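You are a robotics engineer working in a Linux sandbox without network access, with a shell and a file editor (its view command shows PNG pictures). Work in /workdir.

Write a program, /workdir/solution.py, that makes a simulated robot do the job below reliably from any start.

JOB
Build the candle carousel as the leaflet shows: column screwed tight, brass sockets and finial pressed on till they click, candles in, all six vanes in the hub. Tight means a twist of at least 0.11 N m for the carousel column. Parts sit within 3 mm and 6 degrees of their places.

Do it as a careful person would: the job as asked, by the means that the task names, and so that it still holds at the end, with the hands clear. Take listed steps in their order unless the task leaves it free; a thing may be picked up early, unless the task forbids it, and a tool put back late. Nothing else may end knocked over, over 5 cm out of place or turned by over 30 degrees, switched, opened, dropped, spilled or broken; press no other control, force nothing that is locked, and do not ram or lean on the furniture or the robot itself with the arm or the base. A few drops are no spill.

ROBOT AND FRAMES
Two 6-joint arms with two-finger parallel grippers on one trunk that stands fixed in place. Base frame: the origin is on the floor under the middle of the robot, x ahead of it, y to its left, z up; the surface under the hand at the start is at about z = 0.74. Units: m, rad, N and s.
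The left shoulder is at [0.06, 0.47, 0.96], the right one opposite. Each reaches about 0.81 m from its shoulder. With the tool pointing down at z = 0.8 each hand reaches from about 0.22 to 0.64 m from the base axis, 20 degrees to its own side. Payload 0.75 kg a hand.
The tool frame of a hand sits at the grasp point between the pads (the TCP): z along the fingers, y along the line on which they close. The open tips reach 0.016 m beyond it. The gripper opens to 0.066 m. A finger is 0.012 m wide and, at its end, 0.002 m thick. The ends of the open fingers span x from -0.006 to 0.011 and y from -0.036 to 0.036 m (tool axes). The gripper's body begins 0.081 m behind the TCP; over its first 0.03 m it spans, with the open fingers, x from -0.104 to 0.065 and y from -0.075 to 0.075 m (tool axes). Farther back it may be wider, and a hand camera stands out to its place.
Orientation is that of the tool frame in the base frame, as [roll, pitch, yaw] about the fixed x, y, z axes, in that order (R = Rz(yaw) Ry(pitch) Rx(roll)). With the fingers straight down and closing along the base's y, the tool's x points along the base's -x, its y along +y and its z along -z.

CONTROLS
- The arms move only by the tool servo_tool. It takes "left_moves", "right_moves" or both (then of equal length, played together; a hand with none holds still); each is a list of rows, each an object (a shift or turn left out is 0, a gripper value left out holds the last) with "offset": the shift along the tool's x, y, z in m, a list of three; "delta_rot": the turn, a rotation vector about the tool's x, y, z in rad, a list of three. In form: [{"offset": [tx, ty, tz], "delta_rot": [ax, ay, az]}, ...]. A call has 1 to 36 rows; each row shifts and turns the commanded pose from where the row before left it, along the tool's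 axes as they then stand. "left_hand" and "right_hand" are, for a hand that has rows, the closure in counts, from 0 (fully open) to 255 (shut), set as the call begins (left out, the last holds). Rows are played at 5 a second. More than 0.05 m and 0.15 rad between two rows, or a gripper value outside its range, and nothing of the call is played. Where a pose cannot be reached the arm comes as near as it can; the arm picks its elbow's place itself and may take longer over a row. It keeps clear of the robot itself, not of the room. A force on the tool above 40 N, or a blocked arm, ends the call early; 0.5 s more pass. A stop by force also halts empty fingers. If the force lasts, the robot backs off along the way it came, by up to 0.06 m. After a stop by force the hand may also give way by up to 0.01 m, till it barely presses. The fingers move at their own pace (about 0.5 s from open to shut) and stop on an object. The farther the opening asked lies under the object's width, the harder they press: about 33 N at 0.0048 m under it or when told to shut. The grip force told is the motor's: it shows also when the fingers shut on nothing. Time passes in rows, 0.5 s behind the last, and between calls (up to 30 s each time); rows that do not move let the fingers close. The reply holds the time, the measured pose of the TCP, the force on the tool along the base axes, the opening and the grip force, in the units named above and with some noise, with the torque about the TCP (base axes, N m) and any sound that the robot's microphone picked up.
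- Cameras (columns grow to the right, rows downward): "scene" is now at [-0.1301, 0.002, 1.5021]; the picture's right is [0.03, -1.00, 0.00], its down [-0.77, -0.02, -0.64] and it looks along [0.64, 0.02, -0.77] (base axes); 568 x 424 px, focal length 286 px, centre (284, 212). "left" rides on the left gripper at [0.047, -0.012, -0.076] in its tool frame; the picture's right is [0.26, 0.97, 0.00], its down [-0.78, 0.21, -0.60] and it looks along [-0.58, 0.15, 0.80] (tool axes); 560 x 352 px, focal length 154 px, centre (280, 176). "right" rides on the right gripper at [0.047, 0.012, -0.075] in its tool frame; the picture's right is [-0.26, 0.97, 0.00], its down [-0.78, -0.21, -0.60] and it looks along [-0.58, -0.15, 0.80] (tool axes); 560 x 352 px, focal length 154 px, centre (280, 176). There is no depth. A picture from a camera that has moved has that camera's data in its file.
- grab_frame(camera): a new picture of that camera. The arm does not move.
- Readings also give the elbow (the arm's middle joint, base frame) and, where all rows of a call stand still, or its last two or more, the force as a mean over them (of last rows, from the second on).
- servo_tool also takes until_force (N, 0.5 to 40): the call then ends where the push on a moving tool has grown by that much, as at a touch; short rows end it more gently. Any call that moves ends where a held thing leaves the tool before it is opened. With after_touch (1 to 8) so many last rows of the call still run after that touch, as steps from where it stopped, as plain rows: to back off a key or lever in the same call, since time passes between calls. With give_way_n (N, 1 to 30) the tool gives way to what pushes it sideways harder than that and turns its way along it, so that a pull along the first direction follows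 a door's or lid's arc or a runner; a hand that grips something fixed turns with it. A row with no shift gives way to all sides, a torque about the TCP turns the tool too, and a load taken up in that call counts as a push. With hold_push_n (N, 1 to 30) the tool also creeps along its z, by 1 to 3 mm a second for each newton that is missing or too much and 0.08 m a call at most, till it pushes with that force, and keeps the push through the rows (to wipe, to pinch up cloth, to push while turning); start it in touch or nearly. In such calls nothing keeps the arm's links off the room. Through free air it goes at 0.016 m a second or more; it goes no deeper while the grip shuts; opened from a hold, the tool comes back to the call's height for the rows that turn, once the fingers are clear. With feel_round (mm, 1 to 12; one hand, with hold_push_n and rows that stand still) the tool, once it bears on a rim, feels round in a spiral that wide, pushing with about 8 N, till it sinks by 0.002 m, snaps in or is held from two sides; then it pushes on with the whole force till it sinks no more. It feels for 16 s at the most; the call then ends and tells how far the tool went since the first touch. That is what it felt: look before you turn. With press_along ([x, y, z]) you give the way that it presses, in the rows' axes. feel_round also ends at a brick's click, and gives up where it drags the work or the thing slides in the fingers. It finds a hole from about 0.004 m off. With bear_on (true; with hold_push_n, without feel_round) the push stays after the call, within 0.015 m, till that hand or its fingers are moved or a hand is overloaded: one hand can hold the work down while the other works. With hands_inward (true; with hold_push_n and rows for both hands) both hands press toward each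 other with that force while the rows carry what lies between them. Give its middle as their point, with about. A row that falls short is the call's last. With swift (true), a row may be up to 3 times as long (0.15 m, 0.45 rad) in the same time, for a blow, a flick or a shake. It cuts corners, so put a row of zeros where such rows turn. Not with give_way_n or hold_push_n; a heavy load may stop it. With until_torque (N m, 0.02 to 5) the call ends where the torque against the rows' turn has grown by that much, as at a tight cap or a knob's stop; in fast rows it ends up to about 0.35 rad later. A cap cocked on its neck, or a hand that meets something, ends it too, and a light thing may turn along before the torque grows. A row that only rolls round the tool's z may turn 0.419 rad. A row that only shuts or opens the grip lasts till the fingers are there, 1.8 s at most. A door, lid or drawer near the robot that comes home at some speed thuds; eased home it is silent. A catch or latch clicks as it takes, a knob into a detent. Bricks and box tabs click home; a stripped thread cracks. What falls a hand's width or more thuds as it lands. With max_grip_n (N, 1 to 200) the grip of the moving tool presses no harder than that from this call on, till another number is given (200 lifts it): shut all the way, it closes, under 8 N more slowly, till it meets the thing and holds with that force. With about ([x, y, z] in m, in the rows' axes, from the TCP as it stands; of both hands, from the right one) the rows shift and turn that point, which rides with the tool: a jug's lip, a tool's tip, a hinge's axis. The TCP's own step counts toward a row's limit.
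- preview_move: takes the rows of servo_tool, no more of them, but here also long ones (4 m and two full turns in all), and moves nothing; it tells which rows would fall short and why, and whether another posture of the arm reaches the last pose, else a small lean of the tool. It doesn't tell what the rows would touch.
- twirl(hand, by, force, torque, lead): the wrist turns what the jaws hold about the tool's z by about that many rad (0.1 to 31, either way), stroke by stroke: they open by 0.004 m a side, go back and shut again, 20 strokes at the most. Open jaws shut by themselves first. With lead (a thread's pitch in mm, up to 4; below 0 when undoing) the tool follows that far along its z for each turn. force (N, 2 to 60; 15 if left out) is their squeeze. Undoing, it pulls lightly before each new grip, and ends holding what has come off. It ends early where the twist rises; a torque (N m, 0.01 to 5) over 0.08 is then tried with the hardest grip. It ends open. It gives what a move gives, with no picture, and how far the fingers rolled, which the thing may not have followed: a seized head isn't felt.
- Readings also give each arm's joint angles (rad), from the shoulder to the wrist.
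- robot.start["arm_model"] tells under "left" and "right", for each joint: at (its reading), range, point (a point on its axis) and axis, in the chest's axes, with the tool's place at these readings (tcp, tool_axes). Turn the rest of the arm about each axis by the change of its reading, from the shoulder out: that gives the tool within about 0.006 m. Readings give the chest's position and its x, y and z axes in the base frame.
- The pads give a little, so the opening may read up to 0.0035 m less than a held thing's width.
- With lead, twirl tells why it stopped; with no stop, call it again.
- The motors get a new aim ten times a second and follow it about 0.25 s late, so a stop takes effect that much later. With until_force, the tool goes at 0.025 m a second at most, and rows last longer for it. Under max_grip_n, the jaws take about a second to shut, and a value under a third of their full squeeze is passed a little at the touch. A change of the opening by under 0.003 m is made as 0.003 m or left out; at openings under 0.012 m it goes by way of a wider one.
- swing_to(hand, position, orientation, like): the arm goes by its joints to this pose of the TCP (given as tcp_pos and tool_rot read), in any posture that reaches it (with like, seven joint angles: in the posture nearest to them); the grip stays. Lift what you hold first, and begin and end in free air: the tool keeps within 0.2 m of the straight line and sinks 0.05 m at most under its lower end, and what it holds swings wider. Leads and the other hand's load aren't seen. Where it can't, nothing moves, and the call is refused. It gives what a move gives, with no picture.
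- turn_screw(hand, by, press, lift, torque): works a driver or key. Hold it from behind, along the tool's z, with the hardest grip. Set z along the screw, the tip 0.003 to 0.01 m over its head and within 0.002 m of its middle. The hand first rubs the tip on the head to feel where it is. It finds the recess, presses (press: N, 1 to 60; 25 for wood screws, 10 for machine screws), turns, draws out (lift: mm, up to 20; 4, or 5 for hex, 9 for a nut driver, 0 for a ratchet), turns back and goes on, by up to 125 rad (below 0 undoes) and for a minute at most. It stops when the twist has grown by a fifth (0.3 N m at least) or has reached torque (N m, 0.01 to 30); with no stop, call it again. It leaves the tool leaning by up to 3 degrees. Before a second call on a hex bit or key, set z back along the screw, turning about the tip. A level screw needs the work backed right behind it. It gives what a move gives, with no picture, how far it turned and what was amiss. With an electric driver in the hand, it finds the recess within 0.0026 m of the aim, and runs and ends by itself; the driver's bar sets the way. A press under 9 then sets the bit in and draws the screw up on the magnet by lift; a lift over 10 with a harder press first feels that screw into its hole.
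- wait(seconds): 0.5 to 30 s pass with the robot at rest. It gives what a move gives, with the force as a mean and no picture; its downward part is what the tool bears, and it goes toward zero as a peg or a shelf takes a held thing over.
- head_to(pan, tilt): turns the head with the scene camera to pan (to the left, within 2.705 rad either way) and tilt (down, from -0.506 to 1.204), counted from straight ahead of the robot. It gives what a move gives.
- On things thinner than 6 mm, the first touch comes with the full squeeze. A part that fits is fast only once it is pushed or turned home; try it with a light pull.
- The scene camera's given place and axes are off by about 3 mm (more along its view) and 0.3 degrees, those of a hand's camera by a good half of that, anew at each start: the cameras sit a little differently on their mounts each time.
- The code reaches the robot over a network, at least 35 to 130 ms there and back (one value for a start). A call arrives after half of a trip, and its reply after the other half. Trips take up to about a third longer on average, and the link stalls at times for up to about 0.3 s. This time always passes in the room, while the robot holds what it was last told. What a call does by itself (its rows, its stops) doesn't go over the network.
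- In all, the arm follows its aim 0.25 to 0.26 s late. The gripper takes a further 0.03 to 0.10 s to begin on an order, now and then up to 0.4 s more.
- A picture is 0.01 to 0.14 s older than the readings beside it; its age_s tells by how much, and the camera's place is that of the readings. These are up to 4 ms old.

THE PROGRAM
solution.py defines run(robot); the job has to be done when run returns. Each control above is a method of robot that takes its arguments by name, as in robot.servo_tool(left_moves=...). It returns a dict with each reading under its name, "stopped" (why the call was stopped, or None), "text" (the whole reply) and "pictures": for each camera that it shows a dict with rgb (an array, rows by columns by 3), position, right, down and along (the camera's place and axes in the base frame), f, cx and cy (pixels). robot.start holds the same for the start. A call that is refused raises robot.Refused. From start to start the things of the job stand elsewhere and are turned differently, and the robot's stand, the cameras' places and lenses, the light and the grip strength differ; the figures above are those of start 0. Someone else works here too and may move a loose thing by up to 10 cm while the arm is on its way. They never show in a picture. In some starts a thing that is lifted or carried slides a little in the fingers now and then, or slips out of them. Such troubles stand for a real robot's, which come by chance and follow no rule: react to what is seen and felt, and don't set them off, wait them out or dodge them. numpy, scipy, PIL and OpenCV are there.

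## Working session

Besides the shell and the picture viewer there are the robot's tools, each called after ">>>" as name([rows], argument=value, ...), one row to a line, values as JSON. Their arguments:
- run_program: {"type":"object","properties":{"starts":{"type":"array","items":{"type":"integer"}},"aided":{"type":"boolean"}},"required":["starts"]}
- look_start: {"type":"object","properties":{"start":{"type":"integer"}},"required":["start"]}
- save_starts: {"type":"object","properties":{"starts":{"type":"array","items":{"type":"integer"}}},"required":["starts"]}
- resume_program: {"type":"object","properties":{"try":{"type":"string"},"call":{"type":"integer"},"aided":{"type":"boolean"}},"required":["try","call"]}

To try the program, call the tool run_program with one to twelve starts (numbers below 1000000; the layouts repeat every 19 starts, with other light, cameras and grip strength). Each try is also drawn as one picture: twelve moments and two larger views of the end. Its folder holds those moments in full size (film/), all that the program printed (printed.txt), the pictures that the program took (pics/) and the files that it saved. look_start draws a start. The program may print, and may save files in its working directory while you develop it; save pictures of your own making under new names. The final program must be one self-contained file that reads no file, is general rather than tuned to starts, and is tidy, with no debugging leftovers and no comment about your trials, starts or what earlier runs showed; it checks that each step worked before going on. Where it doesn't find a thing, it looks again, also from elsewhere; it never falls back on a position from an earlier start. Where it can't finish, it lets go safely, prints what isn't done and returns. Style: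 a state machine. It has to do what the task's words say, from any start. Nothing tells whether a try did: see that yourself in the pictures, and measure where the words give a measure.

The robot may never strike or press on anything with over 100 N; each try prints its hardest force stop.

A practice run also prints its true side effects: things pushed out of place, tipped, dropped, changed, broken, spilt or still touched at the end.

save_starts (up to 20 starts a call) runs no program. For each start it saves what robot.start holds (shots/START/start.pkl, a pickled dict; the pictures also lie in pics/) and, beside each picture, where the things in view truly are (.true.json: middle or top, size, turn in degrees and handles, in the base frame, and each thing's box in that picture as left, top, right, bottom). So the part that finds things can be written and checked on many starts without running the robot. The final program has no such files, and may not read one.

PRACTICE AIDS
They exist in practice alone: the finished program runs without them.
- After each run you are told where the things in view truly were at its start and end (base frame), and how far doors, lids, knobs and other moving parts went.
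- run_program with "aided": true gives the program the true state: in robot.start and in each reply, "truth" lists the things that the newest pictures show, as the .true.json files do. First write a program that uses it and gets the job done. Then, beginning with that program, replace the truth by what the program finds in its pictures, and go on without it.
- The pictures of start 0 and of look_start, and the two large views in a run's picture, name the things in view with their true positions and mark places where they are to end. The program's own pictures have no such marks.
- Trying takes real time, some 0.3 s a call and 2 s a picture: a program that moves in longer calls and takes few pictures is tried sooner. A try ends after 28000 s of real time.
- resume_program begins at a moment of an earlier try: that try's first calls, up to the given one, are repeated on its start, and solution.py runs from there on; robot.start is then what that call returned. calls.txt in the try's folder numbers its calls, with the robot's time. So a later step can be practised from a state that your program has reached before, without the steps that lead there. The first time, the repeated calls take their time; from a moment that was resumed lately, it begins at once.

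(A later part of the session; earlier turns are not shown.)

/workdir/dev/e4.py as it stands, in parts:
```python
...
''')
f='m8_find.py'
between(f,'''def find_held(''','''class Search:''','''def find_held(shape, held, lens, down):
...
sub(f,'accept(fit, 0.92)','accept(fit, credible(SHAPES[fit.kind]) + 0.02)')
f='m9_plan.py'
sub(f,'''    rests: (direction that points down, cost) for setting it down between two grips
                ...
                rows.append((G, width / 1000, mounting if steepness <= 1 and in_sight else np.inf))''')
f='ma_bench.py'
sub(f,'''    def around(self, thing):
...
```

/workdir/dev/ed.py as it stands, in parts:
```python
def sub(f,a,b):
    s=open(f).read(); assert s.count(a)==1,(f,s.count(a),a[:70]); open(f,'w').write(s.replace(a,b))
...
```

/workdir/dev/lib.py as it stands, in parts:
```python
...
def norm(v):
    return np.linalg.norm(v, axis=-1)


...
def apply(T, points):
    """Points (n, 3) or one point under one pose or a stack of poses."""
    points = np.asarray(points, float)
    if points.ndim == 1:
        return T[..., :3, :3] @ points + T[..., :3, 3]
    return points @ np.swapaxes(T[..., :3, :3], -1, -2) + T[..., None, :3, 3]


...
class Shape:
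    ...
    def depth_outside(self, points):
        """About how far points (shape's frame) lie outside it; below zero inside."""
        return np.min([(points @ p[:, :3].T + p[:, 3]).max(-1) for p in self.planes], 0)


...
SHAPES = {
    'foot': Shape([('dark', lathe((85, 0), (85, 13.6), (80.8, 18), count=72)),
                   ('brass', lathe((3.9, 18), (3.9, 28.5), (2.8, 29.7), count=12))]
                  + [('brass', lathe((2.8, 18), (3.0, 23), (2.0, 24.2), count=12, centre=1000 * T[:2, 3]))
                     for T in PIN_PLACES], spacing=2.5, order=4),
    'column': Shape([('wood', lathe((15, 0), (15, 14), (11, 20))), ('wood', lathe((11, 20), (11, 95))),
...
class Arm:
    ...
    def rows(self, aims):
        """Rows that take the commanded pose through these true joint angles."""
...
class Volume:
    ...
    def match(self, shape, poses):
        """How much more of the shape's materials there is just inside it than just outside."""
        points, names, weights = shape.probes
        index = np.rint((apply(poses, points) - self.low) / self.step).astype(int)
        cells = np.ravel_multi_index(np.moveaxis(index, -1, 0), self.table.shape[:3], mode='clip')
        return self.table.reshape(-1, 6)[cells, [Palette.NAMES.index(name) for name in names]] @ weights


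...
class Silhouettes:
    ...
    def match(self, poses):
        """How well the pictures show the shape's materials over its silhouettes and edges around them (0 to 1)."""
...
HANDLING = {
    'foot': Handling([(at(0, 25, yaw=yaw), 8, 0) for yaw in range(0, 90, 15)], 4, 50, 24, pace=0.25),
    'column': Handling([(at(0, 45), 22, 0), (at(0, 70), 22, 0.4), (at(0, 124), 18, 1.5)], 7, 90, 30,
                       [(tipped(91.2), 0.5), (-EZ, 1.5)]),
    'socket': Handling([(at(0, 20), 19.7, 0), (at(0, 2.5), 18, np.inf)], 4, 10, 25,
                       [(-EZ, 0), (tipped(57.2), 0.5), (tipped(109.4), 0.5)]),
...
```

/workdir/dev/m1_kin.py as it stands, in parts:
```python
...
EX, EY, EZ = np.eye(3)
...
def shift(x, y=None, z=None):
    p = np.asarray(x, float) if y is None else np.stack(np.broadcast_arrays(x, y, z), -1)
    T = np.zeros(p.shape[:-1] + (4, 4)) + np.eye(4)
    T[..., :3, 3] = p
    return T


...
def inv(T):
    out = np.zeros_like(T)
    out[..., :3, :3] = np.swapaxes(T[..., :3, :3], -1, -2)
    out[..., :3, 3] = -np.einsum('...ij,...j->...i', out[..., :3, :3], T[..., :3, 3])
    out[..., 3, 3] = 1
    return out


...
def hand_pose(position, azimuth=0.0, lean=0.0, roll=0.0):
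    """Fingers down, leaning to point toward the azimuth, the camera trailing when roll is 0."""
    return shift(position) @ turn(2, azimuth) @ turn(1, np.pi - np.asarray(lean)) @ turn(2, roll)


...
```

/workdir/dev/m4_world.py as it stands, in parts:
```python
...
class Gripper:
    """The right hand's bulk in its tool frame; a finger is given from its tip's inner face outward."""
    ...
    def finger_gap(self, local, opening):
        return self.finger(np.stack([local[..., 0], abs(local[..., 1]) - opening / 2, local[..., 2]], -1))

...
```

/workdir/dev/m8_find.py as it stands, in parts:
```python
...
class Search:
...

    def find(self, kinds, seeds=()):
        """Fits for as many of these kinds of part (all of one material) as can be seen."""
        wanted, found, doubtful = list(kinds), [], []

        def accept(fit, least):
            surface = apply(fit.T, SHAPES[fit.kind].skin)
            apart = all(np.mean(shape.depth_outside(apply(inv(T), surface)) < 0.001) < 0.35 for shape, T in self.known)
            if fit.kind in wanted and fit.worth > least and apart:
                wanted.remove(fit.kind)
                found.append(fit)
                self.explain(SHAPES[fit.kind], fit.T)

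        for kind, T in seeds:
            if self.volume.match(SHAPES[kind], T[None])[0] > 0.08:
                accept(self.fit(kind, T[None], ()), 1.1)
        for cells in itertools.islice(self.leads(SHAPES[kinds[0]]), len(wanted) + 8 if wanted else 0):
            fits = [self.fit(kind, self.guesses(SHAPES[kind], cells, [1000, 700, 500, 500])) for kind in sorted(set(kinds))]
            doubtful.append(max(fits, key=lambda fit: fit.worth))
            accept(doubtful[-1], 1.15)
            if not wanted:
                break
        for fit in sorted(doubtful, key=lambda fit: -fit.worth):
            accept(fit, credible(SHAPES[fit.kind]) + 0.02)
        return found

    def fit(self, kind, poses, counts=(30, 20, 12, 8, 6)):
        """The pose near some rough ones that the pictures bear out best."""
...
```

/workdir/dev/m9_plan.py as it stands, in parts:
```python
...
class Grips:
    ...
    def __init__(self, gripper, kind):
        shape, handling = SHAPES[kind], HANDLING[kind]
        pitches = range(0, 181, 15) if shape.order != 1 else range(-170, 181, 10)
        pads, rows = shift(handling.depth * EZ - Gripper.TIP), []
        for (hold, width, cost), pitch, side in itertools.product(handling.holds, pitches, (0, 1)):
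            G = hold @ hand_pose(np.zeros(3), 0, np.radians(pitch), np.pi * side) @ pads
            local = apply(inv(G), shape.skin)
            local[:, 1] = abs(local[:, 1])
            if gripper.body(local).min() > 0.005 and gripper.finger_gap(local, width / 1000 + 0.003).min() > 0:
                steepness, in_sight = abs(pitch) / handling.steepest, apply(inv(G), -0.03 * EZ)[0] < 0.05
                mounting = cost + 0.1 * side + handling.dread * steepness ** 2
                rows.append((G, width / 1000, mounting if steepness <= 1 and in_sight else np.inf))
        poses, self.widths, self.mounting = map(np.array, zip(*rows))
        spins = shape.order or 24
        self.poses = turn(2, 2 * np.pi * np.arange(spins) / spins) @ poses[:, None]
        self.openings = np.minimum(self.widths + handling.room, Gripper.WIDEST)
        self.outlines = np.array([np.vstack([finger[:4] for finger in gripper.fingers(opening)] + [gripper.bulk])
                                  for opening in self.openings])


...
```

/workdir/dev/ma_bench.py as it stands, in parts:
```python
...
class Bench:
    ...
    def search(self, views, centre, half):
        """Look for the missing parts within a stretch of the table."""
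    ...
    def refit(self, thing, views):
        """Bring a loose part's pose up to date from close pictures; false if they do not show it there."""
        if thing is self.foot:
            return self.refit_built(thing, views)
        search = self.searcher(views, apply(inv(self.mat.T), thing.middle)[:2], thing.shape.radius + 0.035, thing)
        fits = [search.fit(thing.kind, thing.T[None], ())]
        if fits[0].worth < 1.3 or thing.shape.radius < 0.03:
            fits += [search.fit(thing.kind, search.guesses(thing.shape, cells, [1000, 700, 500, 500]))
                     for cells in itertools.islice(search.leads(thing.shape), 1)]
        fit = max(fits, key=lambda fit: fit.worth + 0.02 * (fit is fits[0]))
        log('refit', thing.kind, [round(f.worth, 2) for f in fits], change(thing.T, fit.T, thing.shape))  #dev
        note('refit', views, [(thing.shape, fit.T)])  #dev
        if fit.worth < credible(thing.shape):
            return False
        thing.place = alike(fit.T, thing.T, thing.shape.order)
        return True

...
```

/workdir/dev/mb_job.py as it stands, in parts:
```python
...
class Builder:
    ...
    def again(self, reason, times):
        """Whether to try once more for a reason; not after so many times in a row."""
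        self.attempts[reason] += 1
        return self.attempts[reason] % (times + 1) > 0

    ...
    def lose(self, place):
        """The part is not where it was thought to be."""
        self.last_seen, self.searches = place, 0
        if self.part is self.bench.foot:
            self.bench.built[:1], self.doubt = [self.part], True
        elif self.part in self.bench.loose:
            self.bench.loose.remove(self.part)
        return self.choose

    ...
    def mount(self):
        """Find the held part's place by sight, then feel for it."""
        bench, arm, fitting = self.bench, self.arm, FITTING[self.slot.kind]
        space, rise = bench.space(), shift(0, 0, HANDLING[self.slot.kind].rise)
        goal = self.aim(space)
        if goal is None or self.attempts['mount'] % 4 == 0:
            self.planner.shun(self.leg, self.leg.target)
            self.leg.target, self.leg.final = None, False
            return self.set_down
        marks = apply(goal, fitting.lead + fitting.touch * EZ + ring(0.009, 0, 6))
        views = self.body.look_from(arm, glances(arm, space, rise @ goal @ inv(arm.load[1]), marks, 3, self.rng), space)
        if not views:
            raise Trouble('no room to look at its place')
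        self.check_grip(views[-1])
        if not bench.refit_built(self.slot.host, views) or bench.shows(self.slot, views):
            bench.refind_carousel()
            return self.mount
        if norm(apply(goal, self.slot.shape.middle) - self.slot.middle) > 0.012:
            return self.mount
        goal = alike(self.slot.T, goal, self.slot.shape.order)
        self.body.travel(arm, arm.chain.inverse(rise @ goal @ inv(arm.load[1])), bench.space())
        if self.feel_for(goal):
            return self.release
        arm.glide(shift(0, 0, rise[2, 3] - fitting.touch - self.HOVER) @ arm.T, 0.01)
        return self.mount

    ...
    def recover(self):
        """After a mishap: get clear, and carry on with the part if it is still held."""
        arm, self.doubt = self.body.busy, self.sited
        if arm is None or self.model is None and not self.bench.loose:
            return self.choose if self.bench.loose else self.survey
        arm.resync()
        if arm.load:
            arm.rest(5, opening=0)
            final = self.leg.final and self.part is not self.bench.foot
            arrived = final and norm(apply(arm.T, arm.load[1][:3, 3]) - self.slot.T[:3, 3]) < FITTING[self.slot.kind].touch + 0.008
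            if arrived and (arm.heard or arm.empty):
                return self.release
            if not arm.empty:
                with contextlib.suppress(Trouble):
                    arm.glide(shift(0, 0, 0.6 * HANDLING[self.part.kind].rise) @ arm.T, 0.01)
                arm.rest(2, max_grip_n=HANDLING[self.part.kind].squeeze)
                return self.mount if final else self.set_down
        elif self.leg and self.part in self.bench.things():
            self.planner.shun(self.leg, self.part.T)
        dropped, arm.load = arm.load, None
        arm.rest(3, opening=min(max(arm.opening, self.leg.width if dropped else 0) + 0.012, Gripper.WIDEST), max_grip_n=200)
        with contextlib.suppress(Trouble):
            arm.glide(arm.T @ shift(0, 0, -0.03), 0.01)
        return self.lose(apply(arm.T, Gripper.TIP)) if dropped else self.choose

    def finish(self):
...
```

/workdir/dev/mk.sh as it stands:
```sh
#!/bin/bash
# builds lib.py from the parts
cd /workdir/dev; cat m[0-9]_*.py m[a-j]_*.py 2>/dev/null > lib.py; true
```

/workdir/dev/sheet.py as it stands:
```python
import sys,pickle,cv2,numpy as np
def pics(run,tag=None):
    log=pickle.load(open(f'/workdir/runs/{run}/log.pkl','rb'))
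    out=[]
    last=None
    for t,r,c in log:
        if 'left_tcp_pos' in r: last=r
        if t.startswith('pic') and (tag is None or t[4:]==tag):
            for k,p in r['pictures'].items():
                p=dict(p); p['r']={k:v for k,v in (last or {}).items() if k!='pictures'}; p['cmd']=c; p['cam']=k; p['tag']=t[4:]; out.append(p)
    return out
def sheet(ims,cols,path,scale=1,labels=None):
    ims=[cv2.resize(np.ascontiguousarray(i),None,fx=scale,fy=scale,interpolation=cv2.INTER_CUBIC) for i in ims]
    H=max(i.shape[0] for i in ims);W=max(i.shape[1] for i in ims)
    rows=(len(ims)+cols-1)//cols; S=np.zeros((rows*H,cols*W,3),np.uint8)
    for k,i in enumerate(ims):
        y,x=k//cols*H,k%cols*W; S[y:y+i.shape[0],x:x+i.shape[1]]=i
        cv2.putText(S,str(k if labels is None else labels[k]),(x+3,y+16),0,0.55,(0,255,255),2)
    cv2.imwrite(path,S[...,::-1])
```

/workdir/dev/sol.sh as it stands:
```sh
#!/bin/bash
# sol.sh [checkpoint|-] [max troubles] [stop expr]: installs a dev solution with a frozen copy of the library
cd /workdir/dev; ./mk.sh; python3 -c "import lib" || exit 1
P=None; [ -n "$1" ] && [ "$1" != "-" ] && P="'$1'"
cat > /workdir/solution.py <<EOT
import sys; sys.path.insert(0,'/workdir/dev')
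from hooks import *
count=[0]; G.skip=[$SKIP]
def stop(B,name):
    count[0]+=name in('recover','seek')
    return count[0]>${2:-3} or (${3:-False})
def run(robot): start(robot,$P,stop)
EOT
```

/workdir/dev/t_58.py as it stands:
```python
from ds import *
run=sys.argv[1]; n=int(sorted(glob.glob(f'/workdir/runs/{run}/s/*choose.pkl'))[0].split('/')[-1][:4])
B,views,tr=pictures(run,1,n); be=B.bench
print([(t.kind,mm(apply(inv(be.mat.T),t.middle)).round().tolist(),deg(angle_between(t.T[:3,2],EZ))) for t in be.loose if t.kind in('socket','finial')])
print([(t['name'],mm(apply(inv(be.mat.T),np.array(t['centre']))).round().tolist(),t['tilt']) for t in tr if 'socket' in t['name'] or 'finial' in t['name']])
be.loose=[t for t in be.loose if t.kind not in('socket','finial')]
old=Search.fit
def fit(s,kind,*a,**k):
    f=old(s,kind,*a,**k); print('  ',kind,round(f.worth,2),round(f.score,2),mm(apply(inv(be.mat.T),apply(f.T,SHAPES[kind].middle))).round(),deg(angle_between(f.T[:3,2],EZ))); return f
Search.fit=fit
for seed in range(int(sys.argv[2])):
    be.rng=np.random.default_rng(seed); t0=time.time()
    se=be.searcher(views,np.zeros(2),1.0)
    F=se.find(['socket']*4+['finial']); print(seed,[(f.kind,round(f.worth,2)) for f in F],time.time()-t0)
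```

```bash
cd /workdir/dev; cat ed.py; cat > e8.py <<'EOF'
from ed import *
sub('m8_find.py','''    def find(self, kinds, seeds=()):
        """Fits for as many of these kinds of part (all of one material) as can be seen."""
        wanted, found, doubtful = list(kinds), [], []

        def accept(fit, least):
            surface = apply(fit.T, SHAPES[fit.kind].skin)
            apart = all(np.mean(shape.depth_outside(apply(inv(T), surface)) < 0.001) < 0.35 for shape, T in self.known)
            if fit.kind in wanted and fit.worth > least and apart:
''','''    def apart(self, fit):
        """Whether a fit keeps out of the known things, and they out of it."""
        def inside(a, A, b, B):
            return np.mean(b.depth_outside(apply(inv(B) @ A, a.skin)) < 0.001)

        own = SHAPES[fit.kind], fit.T
        return all(max(inside(*own, *other), inside(*other, *own)) < 0.35 for other in self.known)

    def find(self, kinds, seeds=()):
        """Fits for as many of these kinds of part (all of one material) as can be seen.
        The slim finial also fits within a socket's outline, so it has to match clearly better."""
        wanted, found, doubtful = list(kinds), [], []

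        def accept(fit, least):
            if fit.kind in wanted and fit.worth > least and self.apart(fit):
''')
sub('m8_find.py',"doubtful.append(max(fits, key=lambda fit: fit.worth))","doubtful.append(max(fits, key=lambda fit: fit.worth - 0.18 * (fit.kind == 'finial')))")
sub('ma_bench.py','''        fit = max(fits, key=lambda fit: fit.worth + 0.02 * (fit is fits[0]))
''','''        fit = max(fits[:1] + list(filter(search.apart, fits[1:])), key=lambda fit: fit.worth + 0.02 * (fit is fits[0]))
''')
EOF
python3 e8.py; grep -n "refit finial" ../runs/048_start*/log.txt | head -30; sed -n '/^12[0-9][0-9] /p' ../runs/048_start58/log.txt | tail -50 | head -40
```

```text
def sub(f,a,b):
    s=open(f).read(); assert s.count(a)==1,(f,s.count(a),a[:70]); open(f,'w').write(s.replace(a,b))
def between(f,a,b,new):
    """replace from the start of a up to (not including) b"""
    s=open(f).read(); assert s.count(a)==1,(f,s.count(a),a[:70]); i=s.index(a); j=s.index(b,i+len(a)) if b else len(s); open(f,'w').write(s[:i]+new+s[j:])
../runs/048_start50/log.txt:59:145 refit finial [(1.58), (1.59)] d[0.8 0.1 0.8] r[0. 0. 1.8]
../runs/048_start50/log.txt:62:151 refit finial [(1.49), (1.51)] d[-0. -0.2 -0.4] r[-0.2 -0.3 -0. ]
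../runs/048_start50/log.txt:641:1455 refit finial [(1.48), (1.49)] d[-0.3 0.1 0.5] r[-0.  0.2 0. ]
../runs/048_start50/log.txt:655:1485 refit finial [(1.5), (1.5)] d[0.8 1.2 0.1] r[0.1 0. 0. ]
../runs/048_start54/log.txt:29:98 refit finial [(1.62), (1.61)] d[0.1 0.2 0.4] r[-0.  0.2 -0.1]
../runs/048_start54/log.txt:784:1815 refit finial [(0.97), (1.4)] d[-6.  8.7 -0.9] r[-0.1 0.1 -0.7]
../runs/048_start54/log.txt:787:1823 refit finial [(1.47), (1.47)] d[-0.3 -1.7 1.8] r[0.1 -0.1 -3. ]
../runs/048_start54/log.txt:801:1848 refit finial [(1.54), (1.54)] d[-0.4 0.4 0.6] r[-0.2 0.1 -0. ]
../runs/048_start55/log.txt:14:70 refit finial [(1.36), (1.37)] d[0.2 0.4 -0.5] r[2.5 1.9 -1.7]
../runs/048_start55/log.txt:625:1398 refit finial [(1.59), (1.61)] d[0.6 1. 1. ] r[-3.4 -0.5 9.9]
../runs/048_start55/log.txt:639:1427 refit finial [(1.44), (1.44)] d[0.8 0.1 -1. ] r[0.1 0.3 -0. ]
../runs/048_start58/log.txt:561:1276 refit finial [(0.44), (1.06)] d[-66.1 -1.4  5.9] r[-0. -0. 92.6]
../runs/048_start61/log.txt:14:72 refit finial [(1.42), (1.43)] d[-0.5 0.4 0.8] r[0.2 0. -0.3]
../runs/048_start61/log.txt:636:1448 refit finial [(0.93), (1.63)] d[3.6 -0.3 0.7] r[-0.1 0.  4.3]
../runs/048_start61/log.txt:650:1475 refit finial [(1.57), (1.56)] d[-0.1 0.  0.9] r[0.4 -0.1 0. ]
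../runs/048_start64/log.txt:44:127 refit finial [(1.6), (1.61)] d[-0.6 1.4 -2.5] r[-0.  0.  0.8]
../runs/048_start64/log.txt:628:1479 refit finial [(1.62), (1.61)] d[-0.1 -0.1 0.7] r[-0.2 0.2 -0. ]
../runs/048_start64/log.txt:642:1505 refit finial [(1.5), (1.51)] d[0.1 0.5 0. ] r[0.1 -0.  0. ]
../runs/048_start69/log.txt:59:143 refit finial [(1.52), (1.5)] d[0.4 0.2 -0.4] r[1.2 1.5 -0.5]
../runs/048_start69/log.txt:62:149 refit finial [(1.56), (1.54)] d[-0.4 -0.1 0.6] r[-1.5 -1.8 -1.6]
../runs/048_start69/log.txt:681:1578 refit finial [(1.45), (1.45)] d[-0.3 0.1 -0.8] r[-0.1 -0.1 -0. ]
1234 depth -0.8 [0.1 0. -0.7]
1234 spin 0.62 48 d[-0.2 0.4 -0.5] r[-0. -0.  0.4] TRUE d[1.5 7.3 1.1] tilt 0/0 yaw -119/-120
1241 peck [0.2 1. ] [0.8 1.7 1.3] tool [1.8 -0.2 -0.2]
1244 held 0.7 47 d[0.4 0.1 0.6] r[0. -0.5 0.1] w 8.9 TRUE d[1.  7.2 -0.6] tilt 4/2 yaw -119/-120
1244 depth 1.3 [-0.1 0.  0.4]
1244 spin 0.71 47 d[0.1 0.4 -0.4] r[-0. -0. -0.2] TRUE d[1.2 7.4 1. ] tilt 0/0 yaw -119/-120
1247 peck [-0.8 0. ] [-0.3 0.6 -0.5] tool [0.4 -0.6 -0. ]
1251 held 0.69 47 d[0.4 0.1 0.7] r[0. -0.4 0.1] w 8.9 TRUE d[1.1 7. 0. ] tilt 3/2 yaw -119/-120
1251 depth -0.5 [-0. 0. 0.]
1251 spin 0.64 45 d[0.  0.1 -0.4] r[-0. -0. -0.4] TRUE d[1.3 7.7 1. ] tilt 0/0 yaw -119/-120
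1258 peck [-1. -1.2] [-1.1 -1.3 -6.9] tool [-1.7 -0.2 0.3]
1262 sunk -0.3 [-1.44 -1.36 4.12]
1262 == release vane 2753s
1265 == check vane 2759s
1269 built hub 0.63 61 d[-0.2 -0.  0.1] r[-0.  0.  0.4] TRUE d[1.5 6.8 0.9] tilt 0/0 yaw -120/-120
1269 check vane 0.6 167 d[-0.5 0.2 1. ] r[-0.4 1.8 -0.2] TRUE d[1.5 7. 1. ] tilt 2/3 yaw -120/-120
1269 == choose vane 2763s
1269 plan finial 10.3 w15.2 R0@[184 -326]t90(0.4) R0@[-102  42]t90(0.3) L45@[-102  42]t90(1.2) L45@[-63 32]t0(1.0) R0@[-63 32]t0(0.3) R0(0.4)
1269 == approach finial 2766s
1276 refit finial [(0.44), (1.06)] d[-66.1 -1.4  5.9] r[-0. -0. 92.6]
1276 plan finial NONE
1276 == choose finial 2836s
1276 plan finial NONE
1276 plan finial NONE
1276 TROUBLE no way to take a finial 
1276 == recover finial 2888s
1279 == choose finial 2907s
1279 == inspect finial 2907s
1291 mat 0.4 678 d[-0.6 -1.1 -0. ] r[-0.  0.  0.1]
1291 built foot 0.46 986 d[-0.7 0.1 0. ] r[-0. -0. -0.4] TRUE d[1.2 6.7 1.2] tilt 0/0 yaw -116/63
1291 built hub 0.41 300 d[1. -0.1 -0.6] r[-0.  0.  0.1] TRUE d[1.2 6.8 1.6] tilt 0/0 yaw -120/-120
1291 align vane 0.6 500 -0.0
1291 audit finial False 0.13 324 d[-0.7 -1.9 -0.7] r[0. 0. -0.] 
1291 audit vane True 0.57 459 d[0.2 0.2 2.4] r[0.  0.2 -0.3] TRUE d[0.2 6.5 1.7] tilt 2/3 yaw -180/180
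1291 audit vane True 0.51 428 d[0.4 0.1 2.1] r[0.1 0. 0.3] TRUE d[-0.1 7.5 1.7] tilt 2/3 yaw 120/120
1291 audit vane True 0.58 566 d[0.3 0.2 1.3] r[0.1 -0.1 -0.1] TRUE d[0.9 7.8 1.7] tilt 2/3 yaw 60/60
1291 audit vane True 0.55 413 d[-0.  0.1 1.3] r[-0. -0. -0.2] TRUE d[1.2 8.2 1.7] tilt 2/3 yaw 0/-0
1291 audit vane True 0.61 499 d[0.2 -0.1 2. ] r[-0.1 0. -0.2] TRUE d[1.5 7.2 1.7] tilt 2/3 yaw -60/-60
1291 audit vane True 0.58 428 d[-0.2 -0.1 2. ] r[-0.1 0.1 -0.1] TRUE d[1.5 6.8 1.7] tilt 2/3 yaw -120/-120
1291 audit candle True 0.57 79 d[-1.1 1.  0.5] r[-0. 0. -0.] TRUE d[0.2 8.7 1.8] tilt 0/0
```

```bash
cd /workdir/dev; python3 - <<'EOF'
import re,glob,collections,numpy as np
W=collections.defaultdict(list)
for f in glob.glob('../runs/04[4-8]_start*/log.txt'):
    for l in open(f):
        m=re.match(r'(\d+) refit (\w+) \[(.*?)\] d\[(.*?)\]',l)
        if m:
            w=max(float(x) for x in re.findall(r'[\d.]+',m[3])); d=np.linalg.norm([float(x) for x in m[4].split()])
            W[m[2]].append((w,d,f.split('/')[2],m[1]))
for k,v in W.items():
    v.sort(); print(k,len(v),np.percentile([x[0] for x in v],[5,50]),[(x[0],round(x[1]),x[2][:3]+x[2][9:],x[3]) for x in v[:7]])
    print('   far',[(x[0],round(x[1])) for x in v if x[1]>12])
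EOF
```

```text
socket 165 [1.274 1.49 ] [(0.66, 2, '04542', '348'), (1.07, 1, '04855', '506'), (1.11, 4, '04432', '596'), (1.12, 4, '04422', '326'), (1.13, 22, '04855', '564'), (1.14, 4, '04432', '1239'), (1.17, 1, '04432', '565')]
   far [(1.13, 22), (1.3, 21), (1.34, 14), (1.41, 79), (1.45, 89)]
finial 68 [1.3535 1.51  ] [(1.06, 66, '04858', '1276'), (1.32, 1, '04542', '1537'), (1.35, 0, '04542', '1573'), (1.35, 1, '04539', '1509'), (1.36, 1, '04537', '1442'), (1.37, 1, '04855', '70'), (1.4, 1, '04544', '1202')]
   far [(1.06, 66)]
column 48 [1.147 1.32 ] [(1.04, 1, '04858', '161'), (1.13, 0, '04542', '124'), (1.14, 99, '04539', '170'), (1.16, 1, '04448', '151'), (1.17, 1, '04858', '149'), (1.19, 1, '04422', '124'), (1.19, 1, '04432', '187')]
   far [(1.14, 99), (1.38, 101)]
candle 100 [1.3895 1.52  ] [(1.35, 2, '04855', '673'), (1.36, 1, '04855', '717'), (1.38, 1, '04542', '561'), (1.38, 1, '04855', '624'), (1.38, 2, '04850', '747'), (1.39, 1, '04855', '768'), (1.41, 2, '04850', '661')]
   far []
hub 32 [1.3055 1.445 ] [(1.23, 1, '04545', '990'), (1.3, 3, '04432', '1857'), (1.31, 1, '04542', '907'), (1.36, 0, '04537', '996'), (1.38, 1, '04861', '922'), (1.39, 3, '04545', '759'), (1.4, 1, '04858', '742')]
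   far [(1.42, 31)]
vane 284 [1.22 1.4 ] [(0.9, 5, '04861', '1314'), (1.0, 1, '04432', '2145'), (1.02, 1, '04537', '1345'), (1.03, 2, '04854', '1545'), (1.08, 7, '04422', '1577'), (1.11, 1, '04422', '1270'), (1.11, 2, '04864', '1128')]
   far [(1.16, 25), (1.25, 17), (1.32, 20)]
```

```bash
cd /workdir/dev; grep -n "def finger_gap" -A14 m1_kin.py m3_shape.py m4_world.py | head -30; cat > t_g2.py <<'EOF'
from hooks import *
g=Gripper()
for kind,h in HANDLING.items():
    shape=SHAPES[kind]; pitches = range(0, 181, 15) if shape.order != 1 else range(-170, 181, 10); pads=shift(h.depth*EZ-Gripper.TIP); o=[]
    for i,(hold,width,cost) in enumerate(h.holds):
      if not np.isfinite(cost): continue
      for pitch in pitches:
        if abs(pitch)>h.steepest: continue
        r=[]
        for side in (0,1):
            G = hold @ hand_pose(np.zeros(3), 0, np.radians(pitch), np.pi * side) @ pads
            local = apply(inv(G), shape.skin); local[:,1]=abs(local[:,1])
            if g.body(local).min() > 0.005 and g.finger_gap(local, width / 1000 + 0.003).min() > 0:
                w=local[local[:,1]>width/2000+0.0004]
                r.append(f"{1000*g.finger_gap(w,width/1000-0.001).min(initial=0.099):.1f}")
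        if r: o.append(f"{i}/{pitch}:{','.join(r)}")
    print(kind,' '.join(o))
EOF
./mk.sh; python3 t_g2.py
```

```text
m4_world.py:30:    def finger_gap(self, local, opening):
m4_world.py-31-        return self.finger(np.stack([local[..., 0], abs(local[..., 1]) - opening / 2, local[..., 2]], -1))
m4_world.py-32-
m4_world.py-33-    def finger_depths(self, view, seat):
m4_world.py-34-        """For each pixel of a hand camera, the depth at which a finger hides what lies beyond."""
m4_world.py-35-        height, width = view.rgb.shape[:2]
m4_world.py-36-        pixels = np.stack(np.meshgrid(np.arange(0.5, width, 2), np.arange(0.5, height, 2)), -1)
m4_world.py-37-        rays = np.dstack([(pixels - view.centre) / view.f, np.ones(pixels.shape[:2])]) @ seat[:3, :3].T
m4_world.py-38-        depth = np.full(pixels.shape[:2], np.inf, np.float32)
m4_world.py-39-        for side in (-1, 1):
m4_world.py-40-            mirror = np.array([1, side, 1])
m4_world.py-41-            enter, leave = ray_spans(self.finger_planes, seat[:3, 3] * mirror - [0, view.opening / 2, 0], rays * mirror)
m4_world.py-42-            depth = np.where((enter < leave) & (leave > 0), np.minimum(depth, enter), depth)
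m4_world.py-43-        depth[-12:] = 0
m4_world.py-44-        return cv2.resize(ndimage.minimum_filter(depth, 3).astype(np.float32), (width, height), interpolation=cv2.INTER_NEAREST)
foot 0/0:3.0,3.0 0/15:2.0,2.0 0/30:1.4,1.4 0/45:1.0,1.0 1/0:3.0,3.0 1/15:2.8,2.8 1/30:2.4,2.4 1/45:1.4,1.4 2/0:3.0,3.0 2/15:2.4,2.4 2/30:2.0,2.0 2/45:1.0,1.0 3/0:3.0,3.0 3/15:2.0,2.0 3/30:1.0,1.0 3/45:1.0,1.0 4/0:3.0,3.0 4/15:2.0,2.0 4/30:1.0,1.0 4/45:1.0,1.0 5/0:5.0,5.0 5/15:5.7,5.7 5/30:5.4,4.7 5/45:3.7,3.0
column 0/45:13.6,17.5 0/60:18.4,18.8 0/75:19.4,19.0 0/90:18.7,17.7 1/30:0.0 1/45:2.8,4.9 1/60:9.3,11.4 1/75:16.5,18.3 1/90:20.9,22.1 2/0:9.0,9.0 2/15:7.6,7.6 2/30:7.8,7.8 2/45:7.2,7.2 2/60:8.1,8.1 2/75:8.1,7.3 2/90:7.1,6.1
socket 0/0:6.0,6.0
candle 0/0:99.0,99.0 0/15:99.0,99.0 0/30:99.0,99.0 1/0:99.0,99.0 1/15:99.0,99.0 1/30:99.0,99.0
hub 0/0:99.0,99.0 0/15:99.0,99.0 0/30:99.0,99.0
vane 0/-40:1.0,2.4 0/-30:4.1,5.9 0/-20:7.1,8.2 0/-10:10.2,11.4 0/0:12.4,13.3 0/10:14.3,14.9 0/20:15.3,15.3 0/30:15.7,15.7 0/40:15.6,15.6 1/-20:-1.0,0.0 1/-10:1.0,1.4 1/0:2.0,3.0 1/10:3.6,4.0 1/20:4.1,4.5 1/30:4.2,4.2 1/40:4.6,4.6 2/-40:4.1,5.9 2/-30:9.1,11.2 2/-20:13.7,14.3 2/-10:14.3,13.9 2/0:13.3,12.6 2/10:11.7,10.4 2/20:8.9,7.6 2/30:6.1,4.6 2/40:3.0,1.0
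finial 0/0:99.0,99.0
```

```bash
cd /workdir/dev; cat > e8.py <<'EOF'
from ed import *
sub('m9_plan.py','''                mounting = cost + 0.1 * side + handling.dread * steepness ** 2
                rows.append((G, width / 1000, mounting if steepness <= 1 and in_sight else np.inf))
''','''                square = np.all(gripper.finger_gap(local[local[:, 1] > width / 2000 + 0.0004], width / 1000 - 0.001) > 0.0005)
                mounting = cost + 0.1 * side + handling.dread * steepness ** 2
                rows.append((G, width / 1000, mounting if steepness <= 1 and in_sight and square else np.inf))
''')
sub('mb_job.py','''        if goal is None or self.attempts['mount'] % 4 == 0:''','''        if goal is None or self.attempts['mount'] % 4 == 0 or norm(self.unseen) > 0.0035:''')
sub('mb_job.py','''        return self.lose(apply(arm.T, Gripper.TIP)) if dropped else self.choose
''','''        if dropped:
            return self.lose(apply(arm.T, Gripper.TIP))
        return self.lose(None) if self.part in self.bench.loose and not self.again('in vain', 1) else self.choose
''')
sub('mb_job.py','''        """The part is not where it was thought to be."""''','''        """Forget the part, to look for it anew: near a place if one is given, else everywhere."""''')
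EOF
python3 e8.py; ./mk.sh; grep -h " depth " ../runs/04[4-8]_start*/log.txt | python3 -c "
import sys,re,numpy as np
v=[np.linalg.norm([float(x) for x in re.search(r'\[(.*)\]',l)[1].split()]) for l in sys.stdin]; print(len(v),np.percentile(v,[50,80,90,95,98]))"; python3 t_58.py 048_start58 3 | grep -v "^  "; cat t_plan.py
```

```text
110 [0.92195445 1.83847763 4.28432795 5.10279617 5.36656315]
[('socket', [62.0, -136.0, 12.0], np.float64(0.1)), ('socket', [-158.0, -408.0, -0.0], np.float64(0.3)), ('socket', [20.0, -384.0, 11.0], np.float64(0.0)), ('finial', [171.0, -326.0, 2.0], np.float64(90.0)), ('socket', [173.0, -326.0, 3.0], np.float64(57.6))]
[('candle socket', [175.0, -316.0, 5.0], 63), ('candle socket', [24.0, -377.0, 13.0], 0), ('candle socket', [63.0, -128.0, 13.0], 0)]
0 [('socket', np.float64(1.39)), ('socket', np.float64(1.21)), ('socket', np.float64(1.22)), ('finial', np.float64(1.34)), ('socket', np.float64(1.15))] 18.506210327148438
1 [('socket', np.float64(1.39)), ('socket', np.float64(1.21)), ('socket', np.float64(1.21)), ('finial', np.float64(1.37)), ('socket', np.float64(1.16))] 17.618720769882202
2 [('socket', np.float64(1.39)), ('socket', np.float64(1.21)), ('socket', np.float64(1.22)), ('finial', np.float64(1.37)), ('socket', np.float64(1.14))] 25.762346506118774
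from dv import load,surveys
from hooks import *
class R: n=0; Refused=KeyError
G.robot=R; G.pics=False; G.f=open('/dev/null','w')
for run in (surveys()[int(sys.argv[1])::int(sys.argv[2])] if len(sys.argv[1])<3 else sys.argv[1:]):
    _,S=load(None,f'/workdir/dev/data/S_{run}.pkl'); B=Builder.__new__(Builder); B.rng=np.random.default_rng(0); B.body=Body.__new__(Body); b=B.body; b.arms=S.arms; b.rig=S.rig; b.gripper=Gripper(); b.busy=None
    B.bench=be=Bench(b,B.rng); B.planner=Planner(b.rig,b.gripper,B.rng); B.model=None; B.sited=B.tidy=False; B.tight=True; B.part=B.slot=B.leg=None; B.ghost=[]; B.cleared=[]; B.searches=9; B.seated={}; B.moved=set(); B.doubt=False; B.attempts=collections.Counter()
    be.mat=mat=Thing('mat',S.mat); be.foot.place=S.foot; be.fixtures=[Thing('racks',np.eye(4),mat),Thing('other kit',np.eye(4),mat),Thing('trunk',np.eye(4)),Thing('leaflet',pickle.load(open(f'data/L_{run}.pkl','rb')))]
    be.loose=[Thing(k,T) for k,T,s in pickle.load(open(f'data/D_{run}.pkl','rb'))]
    for a in b.arms.values(): a.load=None
    st=B.choose; o=[]; t0=time.time(); G.echo=len(sys.argv[1])>2
    try:
      for n in range(150):
        if st==B.approach: B.moved.add(B.part)
        if st==B.screw: B.tight=True; st=B.choose
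        elif st==B.approach and B.leg.rough:
            p=B.part; o.append(f"{p.kind[:2]}~{B.leg.hand[0].upper()}{B.leg.cost:.1f}"); sp_=B.planner.spot(p,B.slot.T,B.arm,B.leg,B.room_to_be()); p.place=p.place if sp_ is None else sp_; o[-1]+='!'*(sp_ is None); st=B.choose
            if sum('~' in x for x in o)>5: break
        elif st==B.approach:
            leg,p=B.leg,B.part; c=B.planner.steps[2]; stp=B.planner.steps[0]; hard=max(c[s] for s in stp[:2])
            o.append(f"{p.kind[:2]}{'^' if B.ghost else '' if leg.final else '>'}{leg.hand[0].upper()}"+(f'{hard:.1f}' if hard>1.5 else ''))
            if leg.final and p is not be.foot: be.loose.remove(p); be.built.append(B.slot); B.seated[B.slot]=True
            else: p.place=leg.target; B.sited|=p is be.foot
            st=B.choose
        elif st==B.inspect: break
        else: st=st()
    except Trouble as e: o.append(f'TROUBLE {e}')
    T=B.model[0].T; print(run[4:],f'{time.time()-t0:.0f}s',mm(apply(inv(mat.T),T[:3,3])[:2]),round(min(norm((T[:3,3]-a.chain.shoulder)[:2]) for a in b.arms.values()),2),len(o),*o,flush=True)
if len(sys.argv[1])>2:
    P=B.planner; p=B.part; T=p.T@turn(2,np.arctan2(p.T[2,1],p.T[2,0])) if not p.shape.order else p.T; c=P.reach_costs(p.kind,np.array([T,B.slot.T]),mat.T); g=P.grips[p.kind]; sp=be.space(p)
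    print(p.kind,mm(apply(inv(mat.T),p.middle)),'finite',np.isfinite(c).sum((2,3)).tolist())
    for i,X in enumerate((T,B.slot.T)):
        for k in (0,1):
            o=[]
            for cl in range(len(g.poses)):
                best=min([c[i,k,cl,s]+P.crowding(p.kind,sp,P.chains[k],X@g.poses[cl,s],g.widths[cl],g.openings[cl]) for s in np.flatnonzero(np.isfinite(c[i,k,cl]))],default=np.nan)
                if best==best: o.append(f'{cl}:{best:.1f}')
            print(i,k,*o)
```

```bash
cd /workdir/dev; (timeout 560 python3 t_plan.py 0 2 > /tmp/p0.txt 2>&1 &); timeout 560 python3 t_plan.py 1 2 > /tmp/p1.txt 2>&1; sleep 5; cat /tmp/p0.txt /tmp/p1.txt
```

```text
start0 35s [-85.  20.] 0.48 32 hu^L va~L1.6! va^L fi^L foL coR so>R soL so>R soL so>R soL so>R soL ca>R caL ca>R caL ca>R caL ca>R caL huL vaL vaL vaL vaL vaL va~L2.0 vaL fi>L1.5 fiL
start2 28s [ -35. -170.] 0.5 28 hu^R so^R foR co>R coL soR soR soR so>R soR caR caR caR caR huR va>L1.9 vaR va>L vaR va>L vaR vaL1.6 va>L vaR va>L vaR fi>R fiR
start4 32s [-75.  10.] 0.5 31 so^L fi~L12.0 foL coL1.9 so>L soL so>R soL soL so>R soL ca>R caL ca>R caL ca>R caL ca>R caL hu>R huL vaL vaL vaL vaL va~L2.0 vaL va~L1.9 vaL fi>L2.1 fiL
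start1 31s [ -85. -170.] 0.41 28 va~L2.6 foR co>R coR soR soR soR so>R soR caR caR caR caR huR va>L vaR va>L vaR va>L vaR va>L vaR va>L vaR va>L vaR fi>L2.4 fiR
start3 20s [ -55. -180.] 0.5 28 so^R foR coR1.7 so>R soR soR so>R soR soR caR caR caR caR huR va>L vaR va>L vaR va>L vaR va>L vaR va>L vaR va>L vaR fi>R1.7 fiR1.9
start5 23s [ -85. -190.] 0.47 29 hu^R co^R foR coR so>R soR soR so>L soR so>R soR caR caR caR caR huR va>L vaR va>L vaR va>L vaR vaL2.5 va>L vaR va>L1.8 vaR fi>L fiR
start8 23s [-75.  10.] 0.48 27 foL coR1.5 so>L soL so>R1.7 soL so>R soL so>R soL ca>R caL ca>R caL ca>R caL ca>R caL huL vaL vaL vaL vaL vaL vaL fi>R fiL
start10 18s [ -85. -190.] 0.47 26 so^R fi^L foL coR2.3 soR soR soR so>R soR1.7 caR caR caR caR huR va>L vaR va>L vaR vaL va>L vaR2.0 vaL va>L vaR1.5 fi>L fiR1.9
start13 38s [-85. -30.] 0.51 31 co^R so^L fi^L1.5 foL coR so>R soL soL so>R soL so>R soL ca>R caL ca>R caL ca>R caL ca>R caL hu>R huL vaL vaL vaL vaL va>L2.0 vaL2.5 va~L2.2 vaL fiL
```

```bash
sleep 60; cat /tmp/p0.txt; pgrep -af t_plan
```

```text
start0 35s [-85.  20.] 0.48 32 hu^L va~L1.6! va^L fi^L foL coR so>R soL so>R soL so>R soL so>R soL ca>R caL ca>R caL ca>R caL ca>R caL huL vaL vaL vaL vaL vaL va~L2.0 vaL fi>L1.5 fiL
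start2 28s [ -35. -170.] 0.5 28 hu^R so^R foR co>R coL soR soR soR so>R soR caR caR caR caR huR va>L1.9 vaR va>L vaR va>L vaR vaL1.6 va>L vaR va>L vaR fi>R fiR
start4 32s [-75.  10.] 0.5 31 so^L fi~L12.0 foL coL1.9 so>L soL so>R soL soL so>R soL ca>R caL ca>R caL ca>R caL ca>R caL hu>R huL vaL vaL vaL vaL va~L2.0 vaL va~L1.9 vaL fi>L2.1 fiL
start7 94s [ -85. -170.] 0.49 34 co^L so~R4.0 fi~R1.7 so^R foL coL so>R1.5 soR soR soR so>R soR caR caR caR caR huR va>L vaR va>L vaR va>L vaR va>L vaR va>L vaR va~L2.6 va>L vaR fi>R1.9 fi>R fi>R fiR1.9
start9 32s [  15. -100.] 0.5 28 foR coR soR soR so>R soR soR caR caR caR caR huR va>L vaR va>L vaR va>L vaR va>L vaR va>L vaR va>L vaR fi~R3.9 fi>R fi>L fiR
10108 timeout 560 python3 t_plan.py 0 2
```

```bash
sleep 45; tail -2 /tmp/p0.txt; cd /workdir/dev; mkdir -p bak/049; cp m*_*.py hooks.py bak/049/; ./sol.sh - 40
```

```text
start9 32s [  15. -100.] 0.5 28 foR coR soR soR so>R soR soR caR caR caR caR huR va>L vaR va>L vaR va>L vaR va>L vaR va>L vaR va>L vaR fi~R3.9 fi>R fi>L fiR
start12 41s [ -45. -190.] 0.5 34 so^R so^R so^R fi~R1.8! fi^R foR co>R coL soR soR so>R soR so>L soR caR caR caR caR huR va>L vaR va>L vaR va>L1.7 vaR2.9 va>L vaR va>L vaR va~L1.9 va>L2.1 vaR2.3 fi>L fiR
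```

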